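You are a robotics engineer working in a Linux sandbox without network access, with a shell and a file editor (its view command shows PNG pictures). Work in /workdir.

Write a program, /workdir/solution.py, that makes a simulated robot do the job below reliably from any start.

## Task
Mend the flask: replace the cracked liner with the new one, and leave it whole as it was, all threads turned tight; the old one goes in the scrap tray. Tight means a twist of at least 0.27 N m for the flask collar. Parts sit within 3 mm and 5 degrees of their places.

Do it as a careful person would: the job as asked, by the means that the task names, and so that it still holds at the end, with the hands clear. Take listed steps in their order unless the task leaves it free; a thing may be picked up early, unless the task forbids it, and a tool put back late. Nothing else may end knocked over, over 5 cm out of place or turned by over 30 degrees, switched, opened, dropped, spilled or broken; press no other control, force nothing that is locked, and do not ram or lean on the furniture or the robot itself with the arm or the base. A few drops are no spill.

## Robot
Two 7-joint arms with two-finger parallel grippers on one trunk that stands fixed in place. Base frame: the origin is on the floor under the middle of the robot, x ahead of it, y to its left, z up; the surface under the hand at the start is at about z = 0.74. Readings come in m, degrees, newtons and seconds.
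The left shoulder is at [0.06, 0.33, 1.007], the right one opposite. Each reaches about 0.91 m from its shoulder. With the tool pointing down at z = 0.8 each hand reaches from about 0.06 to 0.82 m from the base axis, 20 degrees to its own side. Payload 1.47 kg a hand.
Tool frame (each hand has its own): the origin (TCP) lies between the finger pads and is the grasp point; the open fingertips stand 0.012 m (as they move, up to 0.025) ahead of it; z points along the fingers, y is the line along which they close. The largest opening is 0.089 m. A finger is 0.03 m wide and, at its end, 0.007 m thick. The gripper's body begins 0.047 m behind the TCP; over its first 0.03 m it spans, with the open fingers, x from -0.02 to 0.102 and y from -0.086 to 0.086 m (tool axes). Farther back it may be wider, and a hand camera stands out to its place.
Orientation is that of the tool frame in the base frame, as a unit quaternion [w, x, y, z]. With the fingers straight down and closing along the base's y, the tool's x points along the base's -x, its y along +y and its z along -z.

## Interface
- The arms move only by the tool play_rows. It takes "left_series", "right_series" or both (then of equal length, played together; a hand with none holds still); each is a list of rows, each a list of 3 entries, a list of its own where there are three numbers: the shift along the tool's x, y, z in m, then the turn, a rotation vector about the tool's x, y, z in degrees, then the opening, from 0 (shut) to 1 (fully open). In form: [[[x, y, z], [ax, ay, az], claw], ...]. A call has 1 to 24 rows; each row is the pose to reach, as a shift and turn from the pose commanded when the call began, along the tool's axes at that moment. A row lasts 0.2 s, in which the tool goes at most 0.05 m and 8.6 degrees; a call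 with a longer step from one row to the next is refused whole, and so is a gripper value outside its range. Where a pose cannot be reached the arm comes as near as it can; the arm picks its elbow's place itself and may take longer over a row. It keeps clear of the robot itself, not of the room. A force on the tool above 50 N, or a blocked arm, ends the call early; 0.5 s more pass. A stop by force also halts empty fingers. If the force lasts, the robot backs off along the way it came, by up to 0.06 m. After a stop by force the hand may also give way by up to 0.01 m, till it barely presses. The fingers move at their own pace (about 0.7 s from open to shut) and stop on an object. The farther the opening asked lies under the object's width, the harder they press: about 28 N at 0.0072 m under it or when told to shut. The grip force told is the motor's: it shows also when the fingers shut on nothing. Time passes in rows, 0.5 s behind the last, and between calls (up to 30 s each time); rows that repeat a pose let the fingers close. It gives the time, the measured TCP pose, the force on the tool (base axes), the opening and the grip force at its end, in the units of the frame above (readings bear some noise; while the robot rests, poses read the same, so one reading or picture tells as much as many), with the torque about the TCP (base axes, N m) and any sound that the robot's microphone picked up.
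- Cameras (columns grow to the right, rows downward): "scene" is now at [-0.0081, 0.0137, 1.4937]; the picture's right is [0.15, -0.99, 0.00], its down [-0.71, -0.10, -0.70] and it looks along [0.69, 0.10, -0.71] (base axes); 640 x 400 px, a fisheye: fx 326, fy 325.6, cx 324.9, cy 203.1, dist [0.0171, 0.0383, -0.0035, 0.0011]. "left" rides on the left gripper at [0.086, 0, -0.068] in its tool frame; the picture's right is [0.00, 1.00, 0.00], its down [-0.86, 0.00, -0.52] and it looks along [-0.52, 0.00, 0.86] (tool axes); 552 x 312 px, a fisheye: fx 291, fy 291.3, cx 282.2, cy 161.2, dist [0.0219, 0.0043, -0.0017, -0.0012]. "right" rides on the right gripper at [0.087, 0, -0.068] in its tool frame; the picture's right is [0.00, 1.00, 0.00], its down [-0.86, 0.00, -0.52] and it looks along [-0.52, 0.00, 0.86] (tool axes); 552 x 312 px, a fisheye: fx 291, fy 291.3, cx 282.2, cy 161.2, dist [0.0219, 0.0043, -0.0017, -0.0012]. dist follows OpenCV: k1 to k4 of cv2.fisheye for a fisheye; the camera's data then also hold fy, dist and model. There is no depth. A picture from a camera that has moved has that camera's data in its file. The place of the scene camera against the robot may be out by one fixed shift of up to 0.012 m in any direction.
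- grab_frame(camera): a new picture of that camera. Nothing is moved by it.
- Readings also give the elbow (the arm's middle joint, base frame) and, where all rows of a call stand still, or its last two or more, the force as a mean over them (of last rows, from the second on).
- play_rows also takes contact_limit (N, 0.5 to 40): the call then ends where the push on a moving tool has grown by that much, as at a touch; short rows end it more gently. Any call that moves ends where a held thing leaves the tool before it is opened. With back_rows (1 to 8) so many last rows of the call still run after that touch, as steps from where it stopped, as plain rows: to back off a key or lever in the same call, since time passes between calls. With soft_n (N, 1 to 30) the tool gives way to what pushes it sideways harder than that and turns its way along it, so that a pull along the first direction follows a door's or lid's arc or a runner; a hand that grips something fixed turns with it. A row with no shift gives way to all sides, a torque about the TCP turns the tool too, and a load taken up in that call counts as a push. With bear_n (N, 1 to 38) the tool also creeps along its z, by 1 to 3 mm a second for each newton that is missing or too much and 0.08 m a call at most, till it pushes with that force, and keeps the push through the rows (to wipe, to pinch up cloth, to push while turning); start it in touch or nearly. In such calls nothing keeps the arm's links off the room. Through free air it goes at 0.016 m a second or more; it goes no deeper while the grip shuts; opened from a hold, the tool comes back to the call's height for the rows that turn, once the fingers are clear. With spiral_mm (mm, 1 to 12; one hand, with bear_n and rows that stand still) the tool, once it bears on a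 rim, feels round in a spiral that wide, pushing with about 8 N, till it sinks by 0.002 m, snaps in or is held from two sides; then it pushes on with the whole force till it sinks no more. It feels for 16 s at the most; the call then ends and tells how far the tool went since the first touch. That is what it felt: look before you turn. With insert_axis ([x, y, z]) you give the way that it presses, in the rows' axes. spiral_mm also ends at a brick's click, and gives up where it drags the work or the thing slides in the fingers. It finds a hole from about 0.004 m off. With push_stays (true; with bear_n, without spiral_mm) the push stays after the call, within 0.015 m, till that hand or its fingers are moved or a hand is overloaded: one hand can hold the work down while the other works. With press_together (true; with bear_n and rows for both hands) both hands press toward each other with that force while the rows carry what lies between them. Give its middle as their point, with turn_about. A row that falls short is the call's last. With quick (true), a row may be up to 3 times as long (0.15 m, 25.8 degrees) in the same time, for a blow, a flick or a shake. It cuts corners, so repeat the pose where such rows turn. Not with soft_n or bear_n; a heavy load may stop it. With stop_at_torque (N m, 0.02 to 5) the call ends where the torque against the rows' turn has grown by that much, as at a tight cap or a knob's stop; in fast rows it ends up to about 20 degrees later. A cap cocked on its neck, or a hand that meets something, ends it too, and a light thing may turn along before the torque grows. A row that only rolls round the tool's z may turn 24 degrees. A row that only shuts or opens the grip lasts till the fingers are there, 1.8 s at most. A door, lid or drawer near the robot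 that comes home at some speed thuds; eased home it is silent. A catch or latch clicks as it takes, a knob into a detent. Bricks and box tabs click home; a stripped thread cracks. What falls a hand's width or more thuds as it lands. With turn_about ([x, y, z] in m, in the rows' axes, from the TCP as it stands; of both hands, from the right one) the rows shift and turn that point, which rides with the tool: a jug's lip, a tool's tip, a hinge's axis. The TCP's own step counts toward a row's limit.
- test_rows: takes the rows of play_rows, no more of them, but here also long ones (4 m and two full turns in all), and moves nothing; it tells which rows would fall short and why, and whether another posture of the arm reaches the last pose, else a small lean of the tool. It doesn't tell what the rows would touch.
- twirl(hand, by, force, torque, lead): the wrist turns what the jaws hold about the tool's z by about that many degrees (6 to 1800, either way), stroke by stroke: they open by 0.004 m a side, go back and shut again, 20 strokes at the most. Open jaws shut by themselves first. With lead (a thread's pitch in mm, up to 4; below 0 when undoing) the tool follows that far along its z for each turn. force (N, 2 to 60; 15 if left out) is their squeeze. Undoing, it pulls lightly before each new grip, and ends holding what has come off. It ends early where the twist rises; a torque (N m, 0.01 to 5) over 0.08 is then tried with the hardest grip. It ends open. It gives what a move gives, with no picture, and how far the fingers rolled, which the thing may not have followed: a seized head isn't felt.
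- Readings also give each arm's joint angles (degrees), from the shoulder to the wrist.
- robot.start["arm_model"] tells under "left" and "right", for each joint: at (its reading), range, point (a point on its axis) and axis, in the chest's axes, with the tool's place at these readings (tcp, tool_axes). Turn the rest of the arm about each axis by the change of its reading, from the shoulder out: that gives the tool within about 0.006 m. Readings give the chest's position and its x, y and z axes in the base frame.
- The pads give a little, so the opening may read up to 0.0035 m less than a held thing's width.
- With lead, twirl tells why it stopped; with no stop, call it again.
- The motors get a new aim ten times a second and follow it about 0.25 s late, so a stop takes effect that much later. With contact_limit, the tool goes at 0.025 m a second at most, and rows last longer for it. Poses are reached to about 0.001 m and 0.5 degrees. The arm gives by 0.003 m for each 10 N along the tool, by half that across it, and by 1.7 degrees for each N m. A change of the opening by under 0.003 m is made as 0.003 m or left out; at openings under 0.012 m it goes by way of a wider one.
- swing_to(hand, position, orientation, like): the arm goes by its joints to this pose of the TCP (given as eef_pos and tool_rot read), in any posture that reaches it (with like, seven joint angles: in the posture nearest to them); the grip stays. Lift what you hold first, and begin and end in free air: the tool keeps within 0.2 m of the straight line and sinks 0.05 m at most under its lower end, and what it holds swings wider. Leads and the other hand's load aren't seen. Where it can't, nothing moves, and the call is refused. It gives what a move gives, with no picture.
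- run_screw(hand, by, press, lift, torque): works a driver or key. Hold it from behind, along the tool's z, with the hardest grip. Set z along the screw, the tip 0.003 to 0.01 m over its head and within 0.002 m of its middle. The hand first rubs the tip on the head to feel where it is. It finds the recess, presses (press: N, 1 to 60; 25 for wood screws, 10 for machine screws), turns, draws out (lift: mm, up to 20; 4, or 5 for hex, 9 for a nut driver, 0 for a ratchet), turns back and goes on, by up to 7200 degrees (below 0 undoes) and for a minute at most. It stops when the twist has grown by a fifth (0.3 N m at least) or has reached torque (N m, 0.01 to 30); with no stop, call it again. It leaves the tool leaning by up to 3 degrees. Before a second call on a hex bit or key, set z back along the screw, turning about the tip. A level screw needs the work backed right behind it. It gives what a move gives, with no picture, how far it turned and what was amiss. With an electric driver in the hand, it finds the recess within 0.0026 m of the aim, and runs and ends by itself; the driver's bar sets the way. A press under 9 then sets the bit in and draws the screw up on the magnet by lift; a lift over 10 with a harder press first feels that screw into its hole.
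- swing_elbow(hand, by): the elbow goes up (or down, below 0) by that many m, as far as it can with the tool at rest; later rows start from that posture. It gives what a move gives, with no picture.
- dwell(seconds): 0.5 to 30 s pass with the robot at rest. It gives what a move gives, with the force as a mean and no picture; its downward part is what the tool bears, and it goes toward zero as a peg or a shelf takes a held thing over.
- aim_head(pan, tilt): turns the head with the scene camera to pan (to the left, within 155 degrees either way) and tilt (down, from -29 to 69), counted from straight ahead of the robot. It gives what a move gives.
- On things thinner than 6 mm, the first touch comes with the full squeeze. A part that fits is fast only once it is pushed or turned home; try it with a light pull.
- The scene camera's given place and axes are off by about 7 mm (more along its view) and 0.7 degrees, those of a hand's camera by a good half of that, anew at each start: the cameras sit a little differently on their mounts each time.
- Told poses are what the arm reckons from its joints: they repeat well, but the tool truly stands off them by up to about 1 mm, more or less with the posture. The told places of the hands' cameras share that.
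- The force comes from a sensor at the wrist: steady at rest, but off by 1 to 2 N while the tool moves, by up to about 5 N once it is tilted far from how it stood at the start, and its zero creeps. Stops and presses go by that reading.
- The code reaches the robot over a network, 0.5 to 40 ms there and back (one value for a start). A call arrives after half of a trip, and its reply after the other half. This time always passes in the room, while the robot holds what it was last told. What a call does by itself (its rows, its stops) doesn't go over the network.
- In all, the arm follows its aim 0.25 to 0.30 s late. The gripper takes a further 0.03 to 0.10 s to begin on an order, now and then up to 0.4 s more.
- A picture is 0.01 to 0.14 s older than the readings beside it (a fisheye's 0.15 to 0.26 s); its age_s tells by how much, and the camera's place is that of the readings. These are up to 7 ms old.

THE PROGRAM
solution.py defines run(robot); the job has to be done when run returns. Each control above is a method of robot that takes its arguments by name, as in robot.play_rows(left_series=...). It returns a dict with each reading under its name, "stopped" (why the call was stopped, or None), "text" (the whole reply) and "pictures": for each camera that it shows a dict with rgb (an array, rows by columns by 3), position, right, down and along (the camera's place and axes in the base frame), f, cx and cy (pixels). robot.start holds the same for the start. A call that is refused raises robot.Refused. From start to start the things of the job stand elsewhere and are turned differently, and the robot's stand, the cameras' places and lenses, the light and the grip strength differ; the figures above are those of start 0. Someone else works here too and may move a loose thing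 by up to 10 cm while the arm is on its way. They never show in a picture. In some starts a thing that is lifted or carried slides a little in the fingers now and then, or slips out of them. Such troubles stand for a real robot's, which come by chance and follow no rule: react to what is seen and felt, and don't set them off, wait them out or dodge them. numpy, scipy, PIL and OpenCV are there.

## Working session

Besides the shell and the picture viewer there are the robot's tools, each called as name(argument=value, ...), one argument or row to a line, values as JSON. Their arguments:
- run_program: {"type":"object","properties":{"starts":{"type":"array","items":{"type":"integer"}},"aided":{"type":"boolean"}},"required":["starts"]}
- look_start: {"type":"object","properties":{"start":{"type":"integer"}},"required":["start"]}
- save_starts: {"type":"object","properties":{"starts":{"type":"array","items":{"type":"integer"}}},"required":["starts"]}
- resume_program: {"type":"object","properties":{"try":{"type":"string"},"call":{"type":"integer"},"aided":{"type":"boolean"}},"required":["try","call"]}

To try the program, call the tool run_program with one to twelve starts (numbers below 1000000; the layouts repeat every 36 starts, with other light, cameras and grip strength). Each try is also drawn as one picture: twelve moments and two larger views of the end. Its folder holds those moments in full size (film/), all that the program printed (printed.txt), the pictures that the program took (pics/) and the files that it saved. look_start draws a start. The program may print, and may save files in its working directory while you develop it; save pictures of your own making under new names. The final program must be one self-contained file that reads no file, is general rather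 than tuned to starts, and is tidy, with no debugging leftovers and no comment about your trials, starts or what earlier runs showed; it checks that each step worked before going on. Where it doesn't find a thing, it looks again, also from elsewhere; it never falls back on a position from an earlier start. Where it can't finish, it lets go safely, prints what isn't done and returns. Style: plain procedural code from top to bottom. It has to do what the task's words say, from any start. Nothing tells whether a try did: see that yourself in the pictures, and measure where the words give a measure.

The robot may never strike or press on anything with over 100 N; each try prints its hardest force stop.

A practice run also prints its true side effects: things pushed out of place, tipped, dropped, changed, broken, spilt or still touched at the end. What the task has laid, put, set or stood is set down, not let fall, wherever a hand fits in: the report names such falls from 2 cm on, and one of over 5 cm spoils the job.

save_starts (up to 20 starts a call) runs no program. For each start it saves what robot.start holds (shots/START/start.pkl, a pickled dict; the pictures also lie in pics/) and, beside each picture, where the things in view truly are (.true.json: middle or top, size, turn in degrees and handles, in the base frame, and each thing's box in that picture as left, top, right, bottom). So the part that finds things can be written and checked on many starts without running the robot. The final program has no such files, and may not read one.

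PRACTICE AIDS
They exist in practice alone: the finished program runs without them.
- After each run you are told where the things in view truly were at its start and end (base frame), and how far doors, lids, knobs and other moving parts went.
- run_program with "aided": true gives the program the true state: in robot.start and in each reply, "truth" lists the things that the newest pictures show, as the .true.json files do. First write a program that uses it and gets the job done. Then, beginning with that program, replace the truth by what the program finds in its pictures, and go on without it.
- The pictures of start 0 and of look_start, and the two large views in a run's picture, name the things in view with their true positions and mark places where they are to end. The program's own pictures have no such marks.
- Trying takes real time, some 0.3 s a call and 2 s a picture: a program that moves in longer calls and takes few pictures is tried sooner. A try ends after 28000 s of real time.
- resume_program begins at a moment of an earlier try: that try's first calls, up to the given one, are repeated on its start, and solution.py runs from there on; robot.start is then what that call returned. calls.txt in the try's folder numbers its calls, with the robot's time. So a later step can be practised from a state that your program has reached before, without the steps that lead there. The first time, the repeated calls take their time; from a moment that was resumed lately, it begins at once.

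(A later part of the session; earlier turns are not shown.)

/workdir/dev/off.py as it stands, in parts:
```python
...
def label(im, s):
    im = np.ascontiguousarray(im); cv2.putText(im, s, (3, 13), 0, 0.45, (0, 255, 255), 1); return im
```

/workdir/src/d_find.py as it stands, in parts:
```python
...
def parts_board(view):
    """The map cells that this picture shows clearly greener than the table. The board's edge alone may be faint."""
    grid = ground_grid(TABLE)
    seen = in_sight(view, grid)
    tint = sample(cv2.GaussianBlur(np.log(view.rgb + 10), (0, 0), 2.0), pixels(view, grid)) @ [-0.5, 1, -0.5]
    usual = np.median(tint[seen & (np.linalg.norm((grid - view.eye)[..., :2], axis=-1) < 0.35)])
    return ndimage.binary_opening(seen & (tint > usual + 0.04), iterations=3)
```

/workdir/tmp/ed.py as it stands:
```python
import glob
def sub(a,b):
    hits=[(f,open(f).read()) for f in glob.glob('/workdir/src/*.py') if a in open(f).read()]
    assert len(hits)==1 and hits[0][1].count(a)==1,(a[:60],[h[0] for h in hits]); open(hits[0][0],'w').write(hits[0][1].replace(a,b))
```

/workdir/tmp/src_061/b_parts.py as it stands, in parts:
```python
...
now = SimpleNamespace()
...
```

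```bash
cd /workdir; cat build.sh; sed -n 1,60p src/d_find.py; echo ......; sed -n 170,230p src/d_find.py; echo ......; sed -n 30,80p src/g_right.py; cat tmp/surv.py
```

```text
#!/bin/bash
# build.sh dev|nosave|final [state file to resume from]
cd /workdir
cat src/[a-z]_*.py > solution.py
if [ "$1" != final ]; then
  { echo; [ "$1" = nosave ] && echo "SAVE = False" || echo "SAVE = True"
    if [ -n "$2" ]; then python3 -c "import zlib,base64;print('RESUME = %r' % base64.b64encode(zlib.compress(open('$2','rb').read())).decode())"; else echo "RESUME = None"; fi
    echo "STOP = ${STOP:-0}"; echo "_HOOKS = r'''"; cat dev/hooks.py; echo "'''"; cat dev/shim.py; } >> solution.py
fi
python3 -c "import solution" && wc -l solution.py; rm -rf __pycache__


# ---------------------------------------------------------------- finding things

def settle(views, names, origin):
    """The place of upright parts, refined from a close guess, and how well they match there. Each view is fitted on
    its own, since views disagree as long as the camera's mounting is not known."""
    places = [origin + [*fit(lambda s: [(v, names, origin + [*s, 0], UP)], [0.02, 0.02], (5, 3, 2)), 0] for v in views]
    scores = [match(v, outline(names, place, UP, v.eye))[0] for v, place in zip(views, places)]
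    return places[np.argmax(scores)], best_views(scores)


def best_views(scores):
    """The mean over the better half of the views, since not every view shows every place."""
    return np.sort(scores, axis=0)[len(scores) // 2:].mean(0)


def scan(views, names, origin, axis, radius, taken=()):
    """Rough places, the best first, for parts shifted level by up to radius, but not to the places taken."""
    top = origin + axis * np.mean([extent(name)[2] for name in names])
    step = 2.5 * np.mean([np.linalg.norm(v.eye - top) / v.focal[0] for v in views])
    cell = step * (np.mgrid[:13, :13, :1].reshape(3, -1).T - [6, 6, 0])
    count = int(np.ceil(radius / (13 * step) - 0.5))
    found = []
    for tile in 13 * step * np.mgrid[-count:count + 1, -count:count + 1, :1].reshape(3, -1).T:
        if np.linalg.norm(tile) < radius + 9 * step:
            scores = best_views([match(v, outline(names, origin + tile, axis, v.eye), cell, 1.5) for v in views])
            for place in taken:
                scores[np.linalg.norm((origin + tile + cell - place)[:, :2], axis=1) < 0.05] = -1
            found.append((origin + tile + cell[scores.argmax()], scores.max()))
    return sorted(found, key=lambda f: -f[1])


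def search(views, names, near, radius, taken=()):
    """The best place for upright parts within radius of near, and how well they match there."""
    rough = scan(views, names, near, UP, radius, taken)[:3 + len(views)]
    return max((settle(views, names, origin) for origin, _ in rough), key=lambda f: f[1])


def lowest(thing, axis):
    """The height of a thing's lowest point over its origin."""
    radii, heights = profile(thing)
    return (heights * axis[2] - radii * np.hypot(axis[0], axis[1])).min()


def resting_poses(thing, spot):
    """The ways (origin, axis) in which a thing may rest on a level top with its middle over this spot."""
    axes = [UP] if part_of(thing) in ('liner', 'seal') else [UP, -UP]
    axes += [unit(heading(degrees) + UP * np.tan(np.radians(slope)))
             for slope in ways(thing).lies for degrees in range(0, 360, 20)]
    return [(at_height(spot - axis * mid_height(thing), spot[2] - lowest(thing, axis)), axis) for axis in axes]


def perched_poses(thing, foot):
    """The ways (origin, axis) in which a thing may have come down on the flask that stands here."""
    axes = [UP] + [turn(tilt * heading(degrees)) @ UP for tilt in (16, 34) for degrees in range(0, 360, 40)]
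    return [(foot + UP * (mid_height(thing) + z) - axis * mid_height(thing), axis)
            for z in np.linspace(0, max(ways(thing).entry, 0.04), 8) for axis in axes]


......
        cos, sin = heading(degrees)[:2]
        a, b = np.abs(u * cos + v * sin) - TRAY[0], np.abs(v * cos - u * sin) - TRAY[1]
        ends, sides = [np.exp(-((c + 0.003) / 0.005) ** 2) * (d < -0.01) for c, d in ((a, b), (b, a))]
        inside = (np.maximum(a, b) < -0.025) * 1.0
        along = grain[0] * (cos * cos - sin * sin) + grain[1] * 2 * cos * sin
        score = (0.4 * cv2.filter2D(along, -1, ends / ends.sum()) - 0.6 * cv2.filter2D(along, -1, sides / sides.sum()))
        score = score * (0.5 + 0.5 * cv2.filter2D(dark, -1, inside / inside.sum())) * allowed
        if score.max() > best.score:
            best = SimpleNamespace(middle=grid.reshape(-1, 3)[score.argmax()], bearing=degrees, score=score.max())
    return best


def tray_outline(middle, degrees, eye):
    """The edges of the tray that show against the table: the far walls' rims and the near walls' feet."""
    points, tangents = [], []
    for wall in range(4):
        out, along = heading(degrees + 90 * wall), heading(degrees + 90 * wall + 90)
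        centre = middle + TRAY[wall % 2] * out
        z = TABLE if out @ (eye - centre) > 0 else TRAY_RIM
        points.append(at_height(centre, z) + np.linspace(-0.8, 0.8, 25)[:, None] * TRAY[1 - wall % 2] * along)
        tangents.append(np.tile(along, (25, 1)))
    return np.concatenate(points), np.concatenate(tangents), []


def find_tray(view, near, radius):
    """The tray within radius of near, with its outline set on the picture's edges."""
    tray = guess_tray(view, near, radius)
    shifts = np.mgrid[-20:21, -20:21, :1].reshape(3, -1).T * 0.002
    bearings = tray.bearing + np.arange(-3, 4)
    scores = np.array([match(view, tray_outline(tray.middle, degrees, view.eye), shifts, 0.8) for degrees in bearings])
    turned, shifted = np.unravel_index(scores.argmax(), scores.shape)
    tray.middle, tray.bearing = tray.middle + shifts[shifted], bearings[turned]
    return tray


def bare_table(view, near):
    """The map cells that this picture shows as bare table: the largest plain patch around a point on it."""
    grid = ground_grid(TABLE)
    uv = pixels(view, grid)
    soft = cv2.GaussianBlur(np.log(view.rgb + 10), (0, 0), 1.0)
    slope = np.sqrt((cv2.Sobel(soft, -1, 1, 0) ** 2 + cv2.Sobel(soft, -1, 0, 1) ** 2).mean(2)) / 8
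    plain = (sample(cv2.dilate(slope, np.ones((2, 2))), uv)[..., 0] < 0.022) & in_sight(view, grid)
    patches = ndimage.label(ndimage.binary_opening(plain, iterations=2))[0]
    around = patches[np.linalg.norm((grid - near)[..., :2], axis=-1) < 0.25]
    return patches == np.bincount(around[around > 0], minlength=2).argmax()


def parts_board(view):
    """The map cells that this picture shows clearly greener than the table. The board's edge alone may be faint."""
    grid = ground_grid(TABLE)
    seen = in_sight(view, grid)
    tint = sample(cv2.GaussianBlur(np.log(view.rgb + 10), (0, 0), 2.0), pixels(view, grid)) @ [-0.5, 1, -0.5]
    usual = np.median(tint[seen & (np.linalg.norm((grid - view.eye)[..., :2], axis=-1) < 0.35)])
    return ndimage.binary_opening(seen & (tint > usual + 0.04), iterations=3)
......


def spot_tray(view, near, radius):
    """Finds the tray in this picture, or else in a further one from the left hand or from the head."""
    for next_view in (lambda: view, lambda: look_down(0.48, -0.05), look_over_table):
        now.tray = find_tray(next_view(), near, radius)
        if now.tray.score > 0.35:
            return
    raise Stuck('the scrap tray was not found')


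def find_flask(scene, views):
    """Finds the whole flask and its handle in the head's picture, or else in those from the left hand."""
    for chosen in ([scene], views):
        origin, score = search(chosen, WHOLE, np.array([0.6, 0.05, TABLE]), 0.45)
        if score > 0.5:
            now.flask = origin
            now.handle = handle_bearing([(v, search([v], WHOLE, origin, 0.03)[0]) for v in [scene] + views[-2:]])
            return
    raise Stuck('the flask was not found standing whole')


def survey():
    """Finds the flask, the tray, the bare table and the likeliest place of the new liner."""
    scene = look_over_table()
    views = [look_down(x, y) for x, y in LOOKOUTS[:4]]
    find_flask(scene, views)
    now.places['new liner'] = search(views, ['liner'], np.array([0.64, 0.38, TABLE + 0.001]), 0.28, [now.flask])[0]
    now.bare = bare_table(views[0], np.array([0.42, 0.52, TABLE])) | bare_table(views[3], np.array([0.4, 0.16, TABLE]))
    now.bare &= ~np.any([parts_board(view) for view in views], axis=0)
    spot_tray(scene, now.flask, 0.45)
    park_left()


def park_left():
    rise_to(1.08)
    go_to(np.array([0.40, 0.52, 1.13]), pointing(0, 31))


# ---------------------------------------------------------------- the right hand and the shell

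def right_to(z, back, lift=0, **options):
    """Moves the right hand to a height, so far short of the flask's axis."""
    R = sideways(now.side, lift)
    return move('right', at_height(now.flask, z) - back * R[:, 2], R, **options)


def outer_parts():
    return [name for name in WHOLE if name in now.stack]


exec(open('/workdir/dev/off.py').read())
exec(open('/workdir/src/e_move.py').read())
import json,os,re
def survey_views(d):
    fs=[f for f in sorted(glob.glob(d+'/pics/*_left.png'),key=lambda f:int(f.split('/')[-1].split('_')[0])) if '/000_' not in f][:4]
    out=[]
    for f,(x,y) in zip(fs,LOOKOUTS):
        j=json.load(open(f[:-4]+'.json')); j['rgb']=cv2.imread(f)[:,:,::-1].copy()
        if abs(j['position'][0]-x)>0.03 or abs(j['position'][1]-y)>0.03: return None
        v=develop(j,(np.array([x-0.04,y,1.13]),pointing(0,31)),WIDE); v.raw=j['rgb']; out.append(v)
    return out if len(out)==4 else None
def bare_of(views): return (bare_table(views[0], np.array([0.42, 0.52, TABLE])) | bare_table(views[3], np.array([0.4, 0.16, TABLE]))) & ~np.any([parts_board(v) for v in views],axis=0)
def top_view(views):
    g=ground_grid(TABLE); a=[sample(v.rgb,pixels(v,g))*in_sight(v,g)[...,None] for v in (views[0],views[3])]
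    return np.where((g[...,1:2]>0.36)&(a[0].sum(-1,keepdims=True)>0)|(a[1].sum(-1,keepdims=True)==0),a[0],a[1])
def show(views,bare,name):
    im=top_view(views).astype(np.uint8)[:,:,::-1].copy()
    im[bare&~ndimage.binary_erosion(bare)]=(255,0,255)
    sp=ndimage.distance_transform_edt(bare)*CELL>0.05; im[sp]=im[sp]*0.6+np.array([100,40,0])
    im=im[15:185,110:][::-1,::-1].copy(); cv2.putText(im,name,(2,12),0,0.45,(0,255,255),1); return im
```

```bash
cd /workdir; cat tmp/t9.py; ls -t tmp | head -20
```

```text
exec(open('/workdir/tmp/surv.py').read())
ims=[]
for d in sorted(glob.glob('/workdir/runs/0[56][1489]_start*')):
    v=survey_views(d)
    if v and d[14:17] in ('054','058','059','061'): ims.append(show(v,bare_of(v),d.split('start')[1]))
print(len(ims))
while len(ims)%7: ims.append(ims[0]*0)
cv2.imwrite('/workdir/tmp/m.png',np.vstack([np.hstack(ims[i:i+7]) for i in range(0,len(ims),7)]))
t12.py
t11.py
m.png
surv.py
m2.png
t10.py
t9.py
odd.py
ver2.py
ver.py
final_061.py
src_061
t8.py
t7.py
ed.py
t6.py
t5.py
traydata.pkl
t4.py
probe.py
```

```bash
cd /workdir; cat tmp/t12.py; cat > /tmp/e.py <<'EOF'
exec(open('/workdir/tmp/ed.py').read())
sub('''    """The map cells that this picture shows clearly greener than the table. The board's edge alone may be faint."""
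''','''    """The map cells of the board, whose edge may be faint: the largest patch that is greener than the table."""
''')
sub('''    return ndimage.binary_opening(seen & (tint > usual + 0.04), iterations=3)
''','''    patches = ndimage.label(ndimage.binary_opening(seen & (tint > usual + 0.04), iterations=3))[0]
    return patches == np.bincount(patches[patches > 0], minlength=2).argmax() if patches.any() else patches > 0
''')
sub('''    now.bare &= ~np.any([parts_board(view) for view in views], axis=0)
''','''    now.bare &= ~(parts_board(views[0]) | parts_board(views[1]))
''')
EOF
python3 /tmp/e.py; tail -12 src/d_find.py; sed -i 's/~np.any(\[parts_board(v) for v in views\],axis=0)/~(parts_board(views[0])|parts_board(views[1]))/' tmp/surv.py; grep -n bare_of tmp/surv.py
```

```text
exec(open('/workdir/tmp/surv.py').read())
from multiprocessing import Pool
T={}
for f in glob.glob('/workdir/runs/0[45]*_start*/v003.pkl'):
    x=pickle.load(open(f,'rb')); t={a['name']:a for a in x.get('truth') or [] if 'centre' in a}
    if 'flask board' in t and 'new liner' in t and 'flask cup' in t: T[int(f.split('start')[1].split('/')[0])%36]=t
g=ground_grid(TABLE)
def tints(view):
    seen=in_sight(view,g); tint=sample(cv2.GaussianBlur(np.log(view.rgb+10),(0,0),2.0),pixels(view,g))@[-0.5,1,-0.5]
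    return (tint-np.median(tint[seen&(np.linalg.norm((g-view.eye)[...,:2],axis=-1)<0.35)]))*seen
def largest(m):
    l=ndimage.label(m)[0]; return (l==np.bincount(l[l>0],minlength=2).argmax())&m
def one(d):
    s=int(d.split('start')[1]); v=survey_views(d)
    if not v or s%36 not in T: return None
    b=T[s%36]['flask board']; a=heading(b['yaw']); o=g-np.array(b['centre'])
    out=np.maximum(abs(o@a)-b['size'][0]/2,abs(o@np.cross(UP,a))-b['size'][1]/2)
    bare=bare_table(v[0],np.array([0.42,0.52,TABLE]))|bare_table(v[3],np.array([0.4,0.16,TABLE])); t=[tints(w) for w in v]; res={}
    for th in (9,0.04,0.055,0.07):
        for vs in ((0,1,2,3),(0,1,3),(0,1)):
            for big in (0,1):
                m=[ndimage.binary_opening(t[i]>th,iterations=3) for i in vs]
                veto=np.any([largest(x) if big else x for x in m],axis=0); nb=bare&~veto
                sp=ndimage.distance_transform_edt(nb)*CELL>0.05
                res[th,vs,big]=((bare&veto&(out>0.04)).sum(),(sp&(out<0.025)).sum(),(nb&(out<-0.01)).sum())
    L=None
    if T[s%36]['new liner']['centre'][2]>0.8:
        p,sc=search(v,['liner'],np.array([0.64,0.38,TABLE+0.001]),0.28,[np.array(T[s%36]['flask cup']['centre'])]); L=(apart(p,T[s%36]['new liner']['centre']),sc)
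    return s,res,L
if __name__=='__main__':
    R=[r for r in Pool(2).map(one,[d for d in sorted(glob.glob('/workdir/runs/0[56]*_start*')) if d[14:17] in('050','054','055','058','059','061')]) if r]
    print(len(R))
    for k in R[0][1]:
        if k[0]==9 and k[1:]!=((0,1),0): continue
        A=np.array([r[1][k] for r in R]); print(k,'lost max',A[:,0].max(),'n',(A[:,0]>20).sum(),'| spots at board n',(A[:,1]>0).sum(),'| leak n',(A[:,2]>50).sum())
    L=np.array([r[2] for r in R if r[2]]); print('liner',len(L),'err',np.sort(L[:,0])[-5:],'score',np.sort(L[:,1])[:4])
    around = patches[np.linalg.norm((grid - near)[..., :2], axis=-1) < 0.25]
    return patches == np.bincount(around[around > 0], minlength=2).argmax()


def parts_board(view):
    """The map cells of the board, whose edge may be faint: the largest patch that is greener than the table."""
    grid = ground_grid(TABLE)
    seen = in_sight(view, grid)
    tint = sample(cv2.GaussianBlur(np.log(view.rgb + 10), (0, 0), 2.0), pixels(view, grid)) @ [-0.5, 1, -0.5]
    usual = np.median(tint[seen & (np.linalg.norm((grid - view.eye)[..., :2], axis=-1) < 0.35)])
    patches = ndimage.label(ndimage.binary_opening(seen & (tint > usual + 0.04), iterations=3))[0]
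    return patches == np.bincount(patches[patches > 0], minlength=2).argmax() if patches.any() else patches > 0
12:def bare_of(views): return (bare_table(views[0], np.array([0.42, 0.52, TABLE])) | bare_table(views[3], np.array([0.4, 0.16, TABLE]))) & ~(parts_board(views[0])|parts_board(views[1]))
```

```bash
cd /workdir; cat > /tmp/e.py <<'EOF'
exec(open('/workdir/tmp/ed.py').read())
sub('''    return patches == np.bincount(patches[patches > 0], minlength=2).argmax() if patches.any() else patches > 0
''','''    return (patches > 0) & (patches == np.bincount(patches[patches > 0], minlength=2).argmax())
''')
EOF
python3 /tmp/e.py; ./build.sh final; python3 tmp/unused.py; awk 'length>120' solution.py; python3 tmp/t9.py
```

```text
1755 solution.py
unused top run
unused attrs []
48
```

```bash
cd /workdir; sed -n 1,400p solution.py
```

```text
"""Mend the flask: swap its cracked liner for the new one.

The right hand holds the shell from the side at a clear work spot. The left hand takes the flask apart and builds it
up again. Parts are found by fitting their outlines, as bodies of revolution, to the edges in the pictures.
"""
from types import SimpleNamespace

import cv2
import numpy as np
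from scipy import ndimage
from scipy.optimize import least_squares
from scipy.spatial.transform import Rotation

UP = np.array([0.0, 0.0, 1.0])
TABLE = 0.740
TRAY = (0.125, 0.06)                      # half its length and width
TRAY_FLOOR, TRAY_RIM = 0.744, 0.768
CELL = 0.004                              # of the map of the table
SHOULDER = {'left': np.array([0.06, 0.33, 1.007]), 'right': np.array([0.06, -0.33, 1.007])}
WIDE = 0.0889                             # the grippers' full opening
SIDE_GRIP = TABLE + 0.080                 # the fingers pass between the handle's bars at this height
SIDE_POSTURE = [-28, 76, 60, 130, 153, 62, 125]   # right arm with its wrist housing turned up, off the table
DIP = 7                                   # the right hand dips by this much to keep its wrist over the tray's rim
LEAN = 30                                 # the left hand leans by this much to reach the liners
LOOKOUTS = [(0.42, 0.52), (0.66, 0.52), (0.66, 0.25), (0.42, 0.16), (0.78, 0.35), (0.62, 0.0), (0.42, -0.1)]

# Each part as it sits in the whole flask, in mm: the profile's corners (radius, height over the flask's foot,
# 1 for a crease that shows as an edge), further circles that show, and circles on which its colour shows.
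PARTS = {
    'shell': dict(profile=[(43, 0, 1), (43, 5, 1), (40, 6, 1), (40, 122, 1), (38, 122.1, 1), (38, 136, 1)],
                  circles=[(35, 136)], colour='orange', skin=[(40, 40), (40, 105)]),
    'liner': dict(profile=[(26, 8, 0), (32.5, 20, 0), (32.5, 136, 1), (16.2, 162, 1), (16.1, 184.5, 0), (15, 186, 0)],
                  circles=[(12.4, 185.5)], colour=None, skin=[]),
    'seal': dict(profile=[(22.3, 158, 1), (22.3, 170, 1)],
                 circles=[(17.3, 158), (17.3, 170)], colour='cream', skin=[(20, 158), (20, 170)]),
    'collar': dict(profile=[(41, 122, 1), (41, 140, 0), (39, 148, 0), (34, 160, 0), (25, 176, 1), (24, 176.1, 0),
                            (24, 194, 1)],
                   circles=[(17, 194)], colour='black', skin=[(30, 122), (36, 156)]),
    'stopper': dict(profile=[(10, 174, 1), (12.5, 194, 0), (19.4, 194.1, 1), (19.4, 209, 0), (17, 212, 0)],
                    circles=[], colour='red', skin=[(16, 194), (20, 203), (12, 212)]),
    'cup': dict(profile=[(28.3, 176, 1), (27.5, 220, 0), (25.5, 222, 0)],
                circles=[(25.5, 176)], colour='orange', skin=[(15, 176), (28, 200), (15, 222)]),
}
WHOLE = ['shell', 'collar', 'cup']

# How each part is handled. Lengths are in m, heights count from the flask's foot.
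#   grip, beside: the grasp point's height and its distance from the part's axis (the seal is taken by its wall)
#   gape, width:  the opening before and after gripping
#   sure:         the match from which on a close look is believed
#   guide, play:  the parts on which it is centred, and how far off it still goes in
#   entry, rest:  how far over its place it first meets the flask, and how far the hand can lower it unforced
#   span, push:   the opening and the force (N) with which the fingertips press on its top
#   lies, waists: the slopes (degrees) at which it comes to lie, and the heights at which it can then be gripped
#   lean:         how far the hand leans (degrees) to stand it up again
#   berth:        how far from the table's edge it is best kept, since it may roll
HANDLING = {
    'cup': SimpleNamespace(
        grip=0.209, beside=0, gape=0.081, width=0.0558, sure=0.7, guide=['collar', 'stopper'], play=0.0017,
        entry=0.037, rest=0, span=0, push=8, lies=[-1], waists=[0.203], lean=42, berth=0.25),
    'stopper': SimpleNamespace(
        grip=0.2205, beside=0, gape=0.064, width=0.0392, sure=0.7, guide=['collar'], play=0.002,
        entry=0.021, rest=0.007, span=0, push=30, lies=[0, 25], waists=[0.204], lean=52, berth=0.2),
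    'collar': SimpleNamespace(
        grip=0.202, beside=0, gape=0.073, width=0.048, sure=0.48, guide=['liner'], play=0.0008,
        entry=0.066, rest=0.01, span=0.033, push=5, lies=[-17], waists=[0.14], lean=53, berth=0.12),
    'seal': SimpleNamespace(
        grip=0.1872, beside=-0.015, gape=0.023, width=0.0115, sure=0.65, guide=['liner'], play=0.0012,
        entry=0.03, rest=0.024, span=0.039, push=6, lies=[0, 60], waists=[], lean=40, berth=0.1),
    'liner': SimpleNamespace(
        grip=0.191, beside=0, gape=0.058, width=0.0329, sure=0.45, guide=['shell'], play=0.003,
        entry=0.129, rest=0.002, span=0.022, push=5, lies=[0], waists=[0.1, 0.045], lean=65, berth=0.1),
}

# What is known at present: readings, where things are, what the hands hold.
now = SimpleNamespace()


class Stuck(Exception):
    """The job cannot go on."""


class Astray(Exception):
    """A thing has left the hand, or is not where it should be."""


def part_of(thing):
    return thing.split()[-1]


def ways(thing):
    return HANDLING[part_of(thing)]


def profile(thing):
    """The radii and heights of a thing's corners, in m."""
    return np.array(PARTS[part_of(thing)]['profile'])[:, :2].T / 1000


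def extent(thing):
    """The radius of a thing and the heights of its foot and top over its origin."""
    radii, heights = profile(thing)
    return radii.max(), heights[0], heights[-1]


def mid_height(thing):
    return np.mean(extent(thing)[1:])


def within(thing, points, margin):
    """Which points, given in a thing's own frame, lie inside it or within margin of its side."""
    radii, heights = profile(thing)
    return np.hypot(points[..., 0], points[..., 1]) < np.interp(points[..., 2], heights, radii + margin, 0, 0)


# ---------------------------------------------------------------- geometry

def unit(v):
    return v / np.linalg.norm(v, axis=-1, keepdims=True)


def heading(degrees):
    return np.array([np.cos(np.radians(degrees)), np.sin(np.radians(degrees)), 0.0])


def bearing(v):
    return np.degrees(np.arctan2(v[1], v[0]))


def frame(z, x):
    """Rotation matrix with this z axis and an x axis as near as can be to the one given."""
    z = unit(np.asarray(z, float))
    x = unit(x - z * (x @ z))
    return np.column_stack([x, np.cross(z, x), z])


def turn(degrees):
    return Rotation.from_rotvec(degrees, degrees=True).as_matrix()


def swivel(a, b):
    """The least turn that takes the direction a to the direction b."""
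    about = np.cross(a, b) + 1e-12
    return turn(unit(about) * np.degrees(np.arctan2(np.linalg.norm(about), a @ b)))


def wrap(degrees):
    return (degrees + 180) % 360 - 180


def at_height(p, z):
    return np.array([p[0], p[1], z], float)


def apart(a, b):
    return np.hypot(a[0] - b[0], a[1] - b[1])


# ---------------------------------------------------------------- pictures

def develop(picture, pose=None, opening=None):
    """A picture with its edge images. A hand's picture also keeps where the fingers were."""
    rgb = cv2.GaussianBlur(picture['rgb'].astype(np.float32), (0, 0), 0.9)
    gx, gy = cv2.Sobel(rgb, -1, 1, 0) / 8, cv2.Sobel(rgb, -1, 0, 1) / 8
    tensor = np.dstack([(gx * gx).sum(2), (gx * gy).sum(2), (gy * gy).sum(2)])
    energy = tensor[..., 0] + tensor[..., 2]
    noise = 6 + 6 * np.percentile(energy, 30)
    grain = np.dstack([tensor[..., 0] - tensor[..., 2], 2 * tensor[..., 1]]) / (energy + noise)[..., None]
    return SimpleNamespace(
        rgb=rgb, tensor=tensor, noise=noise, grain=grain, blur=0, tool=pose, width=opening, floor=0,
        eye=np.array(picture['position'], float),
        axes=unit(np.array([picture['right'], picture['down'], picture['along']], float)),
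        focal=np.array([picture['f'], picture['fy']]), centre=np.array([picture['cx'], picture['cy']]),
        dist=picture['dist'])


def remounted(view, error):
    """The view with its camera shifted (m) and turned (degrees) along its own axes."""
    return SimpleNamespace(**{**vars(view), 'eye': view.eye + error[:3] @ view.axes,
                              'axes': turn(error[3:6]).T @ view.axes})


def without(view, cylinders):
    """The view with the edges wiped out where it shows these upright cylinders (x, y, radius, top)."""
    keep = np.ones(view.rgb.shape[:2] + (1,), np.float32)
    for x, y, radius, top in cylinders:
        rims = np.concatenate([circle(radius, z, 0.015)[0] for z in (TABLE, top)]) + [x, y, 0]
        cv2.fillConvexPoly(keep, cv2.convexHull(pixels(view, rims).astype(np.int32)), 0)
    return SimpleNamespace(**{**vars(view), 'grain': view.grain * keep, 'tensor': view.tensor * keep, 'blur': 0})


def pixels(view, points):
    c = (points - view.eye) @ view.axes.T
    r = np.hypot(c[..., 0], c[..., 1]) + 1e-12
    angle = np.arctan2(r, c[..., 2])
    a2, k = angle * angle, view.dist
    scale = angle * (1 + a2 * (k[0] + a2 * (k[1] + a2 * (k[2] + a2 * k[3])))) / r
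    return view.centre + view.focal * c[..., :2] * scale[..., None]


def sample(image, uv):
    flat = np.zeros((uv[..., 0].size // 512 * 512 + 512, 2), np.float32)
    flat[:uv[..., 0].size] = uv.reshape(-1, 2)
    values = cv2.remap(image, flat.reshape(-1, 512, 2), None, cv2.INTER_LINEAR)
    values = values.reshape(len(flat), -1)
    return values[:uv[..., 0].size].reshape(uv.shape[:-1] + values.shape[1:])


def in_sight(view, points):
    """Which points lie in the picture and not behind the camera's own fingers."""
    uv = pixels(view, points)
    seen = ((uv > 2) & (uv < np.array(view.rgb.shape[1::-1]) - 3)).all(-1) & (points[..., 2] > view.floor)
    if view.tool is not None:
        p, eye = (points - view.tool[0]) @ view.tool[1], (view.eye - view.tool[0]) @ view.tool[1]
        for x in (0.016, 0.0, -0.016):
            share = (eye[0] - x) / np.maximum(eye[0] - p[..., 0], 1e-6)
            q = eye + share[..., None] * (p - eye)
            out, back = np.abs(q[..., 1]) - view.width / 2, finger_reach(view.width) - q[..., 2]
            thickness = np.interp(back, [0.009, 0.011, 0.025, 0.045], [0.010, 0.017, 0.02, 0.06])
            seen &= ~((share < 1.05) & (out > -0.0015) & (out < thickness) & (back > -0.003))
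    return seen


def finger_reach(opening):
    """How far the fingertips stand ahead of the grasp point."""
    return np.interp(1000 * opening, [0, 14, 25, 37, 55, 80, 89], [24.3, 25.2, 25.2, 24.3, 22, 15.4, 12]) / 1000


def is_colour(rgb, colour):
    red, green, blue = np.moveaxis(rgb, -1, 0)
    red = red + 50 * (red > 245)          # in a glare it is brighter than the camera can tell
    high, low = rgb.max(-1), rgb.min(-1)
    if colour == 'orange':
        return (red > 1.25 * green) & (green > 1.15 * blue) & (red > 40)
    if colour == 'red':
        return (red > 1.4 * green) & (green < 1.35 * blue + 5) & (red > 30)
    if colour == 'cream':
        return (low > 80) & (low > 0.65 * high)
    return (high < 110) & (high - low < 30)


# ---------------------------------------------------------------- outlines

def circle(radius, height, spacing=0.003):
    phi = np.linspace(0, 2 * np.pi, max(12, int(2 * np.pi * radius / spacing)), endpoint=False)
    cos, sin = np.cos(phi), np.sin(phi)
    return np.column_stack([radius * cos, radius * sin, height + 0 * phi]), np.column_stack([-sin, cos, 0 * phi])


def hidden_by(names, points, eye):
    """Which points, given in the parts' own frame, lie behind these parts."""
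    way = unit(eye - points)
    steps = np.array([1.5, 3, 5, 8, 11, 15, 20, 26, 33, 41, 50, 60, 75, 90, 110, 135, 160]) / 1000
    q = points[:, None] + steps[:, None] * way[:, None]
    return np.any([within(name, q, -0.0003).any(1) for name in names], axis=0)


def mirrored_horizon(name, eye, up):
    """Points and directions of the lines at which a shiny part begins to mirror the room instead of the table."""
    r, h = profile(name)
    heights = np.arange(h[0], h[-1], 0.003)[:, None, None]
    radial = circle(1, 0, 0.05)[0]
    slope = (np.interp(heights + 1e-4, h, r) - np.interp(heights, h, r)) / 1e-4
    points, normals = np.interp(heights, h, r) * radial + heights * UP, unit(radial - slope * UP)
    rays = unit(points - eye)
    facing = (rays * normals).sum(-1)
    room = rays @ up - 2 * facing * (normals @ up) > -0.15
    line = (room != np.roll(room, 1, axis=1)) & (facing < -0.1)
    return points[line], unit(UP + slope * radial)[line]


def outline(names, origin, axis, eye):
    """Points on the edges that these parts show from the eye, the edges' directions, and points of known colour."""
    basis = frame(axis, eye - origin + 1e-6)
    local_eye = (eye - origin) @ basis
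    away, _, high = local_eye
    edges, skins = [], []
    for name in names:
        part = PARTS[part_of(name)]
        r, h = profile(name)
        dr, dh = np.diff(r, prepend=0, append=0), np.diff(h, prepend=h[0], append=h[-1])
        for i in range(len(r)):
            p, t = circle(r[i], h[i])
            facing = [dh[j] * (away * t[:, 1] - r[i]) - dr[j] * (high - h[i]) > 0 for j in (i, i + 1)]
            keep = (facing[0] | facing[1]) if part['profile'][i][2] else (facing[0] != facing[1])
            edges.append((p[keep], t[keep]))
            cos = (r[i] + dr[i] / dh[i] * (high - h[i])) / away if i else 1
            if abs(cos) < 1:
                count = round(np.hypot(dr[i], dh[i]) / 0.003)
                back = (np.arange(count) + 0.5) / max(count, 1)
                for sin in (np.sqrt(1 - cos * cos), -np.sqrt(1 - cos * cos)):
                    step = np.array([dr[i] * cos, dr[i] * sin, dh[i]])
                    p = np.array([r[i] * cos, r[i] * sin, h[i]]) - back[:, None] * step
                    edges.append((p, np.tile(unit(step), (count, 1))))
        edges += [circle(a / 1000, b / 1000) for a, b in part['circles']]
        if name == 'new liner' and abs(axis[2]) < 0.5:
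            edges.append(mirrored_horizon(name, local_eye, UP @ basis))
        for a, b in part['skin']:
            p = circle(a / 1000, b / 1000, 0.008)[0]
            p = p[~hidden_by(names, p, local_eye)]
            skins.append((part['colour'], origin + p @ basis.T))
    points, tangents = (np.concatenate(v) for v in zip(*edges))
    shown = ~hidden_by(names, points, local_eye)
    return origin + points[shown] @ basis.T, tangents[shown] @ basis.T, skins


def normals_in(view, points, tangents):
    uv = pixels(view, points)
    along = unit(pixels(view, points + 1e-4 * tangents) - uv + 1e-9)
    return uv, np.stack([-along[..., 1], along[..., 0]], -1)


def match(view, shape, shifts=np.zeros((1, 3)), blur=0.0):
    """How well an outline lies on the picture's edges and colours, from 0 to 1, at each of these shifts."""
    points, tangents, skins = shape
    moved = points + shifts[:, None]
    seen = in_sight(view, moved)
    n = normals_in(view, points, tangents)[1]
    grain = sample(blurred_grain(view, blur), pixels(view, moved))
    agreement = grain[..., 0] * (n[:, 0] ** 2 - n[:, 1] ** 2) + grain[..., 1] * 2 * n[:, 0] * n[:, 1]
    score = (agreement * seen).sum(1) / np.maximum(seen.sum(1), 0.55 * (points[:, 2] > view.floor).sum() + 1)
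    right, shown = np.ones(len(shifts)), np.ones(len(shifts))
    for colour, skin in skins:
        if len(skin):
            moved = skin + shifts[:, None]
            seen = in_sight(view, moved)
            right += (is_colour(sample(view.rgb, pixels(view, moved)), colour) & seen).sum(1)
            shown += seen.sum(1)
    return score * np.minimum(1, 1.5 * right / shown)


def blurred_grain(view, blur):
    if not blur:
        return view.grain
    if view.blur != blur:
        view.blur, view.soft_grain = blur, cv2.GaussianBlur(view.grain, (0, 0), blur)
    return view.soft_grain


def nearest_edges(view, points, tangents, reach):
    """For each outline point: the pixel of the edge that lies across it within reach, its normal and a weight."""
    uv, n = normals_in(view, points, tangents)
    offsets = np.arange(-reach - 1, reach + 1.01, 0.5)
    t = sample(view.tensor, uv[:, None] + offsets[:, None] * n[:, None])
    across = t[..., 0] * n[:, :1] ** 2 + 2 * t[..., 1] * n[:, :1] * n[:, 1:] + t[..., 2] * n[:, 1:] ** 2
    clear = np.maximum(2 * across - t[..., 0] - t[..., 2], 0) / (t[..., 0] + t[..., 2] + 2 * view.noise)
    strength = np.sqrt(np.maximum(across, 0))
    before, here, after = strength[:, :-2], strength[:, 1:-1], strength[:, 2:]
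    merit = ((here > before) & (here >= after)) * clear[:, 1:-1] * here ** 0.3 * np.exp(-(offsets[1:-1] / reach) ** 2)
    best = (np.arange(len(uv)), merit.argmax(1))
    bend = np.minimum(before[best] - 2 * here[best] + after[best], -1e-6)
    offset = offsets[1:-1][best[1]] + np.clip(0.25 * (before[best] - after[best]) / bend, -0.5, 0.5)
    weight = clear[:, 1:-1][best] * (merit[best] > 0) * in_sight(view, points)
    return uv + offset[:, None] * n, n, weight


def fit(scene, spread, reaches=(6, 4, 2.5, 2)):
    """Adjusts parameters, which start at zero and are expected within spread, till the outlines lie on edges.

    scene(parameters) gives a list of (view, part names, origin, axis).
    """
    spread = np.array(spread, float)
    x = np.zeros(len(spread))
    for reach in reaches:
        found = []
        for view, names, origin, axis in scene(x * spread):
            points, tangents, _ = outline(names, origin, axis, view.eye)
            local = (points - origin) @ frame(axis, view.eye - origin + 1e-6)
            found.append((local, *nearest_edges(view, points, tangents, reach)))

        def misses(x):
            out = [x]
            for (view, _, origin, axis), (local, uv, n, weight) in zip(scene(x * spread), found):
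                points = origin + local @ frame(axis, view.eye - origin + 1e-6).T
                miss = ((pixels(view, points) - uv) * n).sum(1) / (0.25 * reach)
                out.append(np.sign(miss) * np.sqrt(weight * np.log1p(miss * miss)))
            return np.concatenate(out)

        x = least_squares(misses, x, method='lm', max_nfev=12 * (len(x) + 1)).x
    return x * spread


# ---------------------------------------------------------------- finding things

def settle(views, names, origin):
    """The place of upright parts, refined from a close guess, and how well they match there. Each view is fitted on
    its own, since views disagree as long as the camera's mounting is not known."""
    places = [origin + [*fit(lambda s: [(v, names, origin + [*s, 0], UP)], [0.02, 0.02], (5, 3, 2)), 0] for v in views]
    scores = [match(v, outline(names, place, UP, v.eye))[0] for v, place in zip(views, places)]
    return places[np.argmax(scores)], best_views(scores)


def best_views(scores):
    """The mean over the better half of the views, since not every view shows every place."""
    return np.sort(scores, axis=0)[len(scores) // 2:].mean(0)


def scan(views, names, origin, axis, radius, taken=()):
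    """Rough places, the best first, for parts shifted level by up to radius, but not to the places taken."""
    top = origin + axis * np.mean([extent(name)[2] for name in names])
    step = 2.5 * np.mean([np.linalg.norm(v.eye - top) / v.focal[0] for v in views])
```

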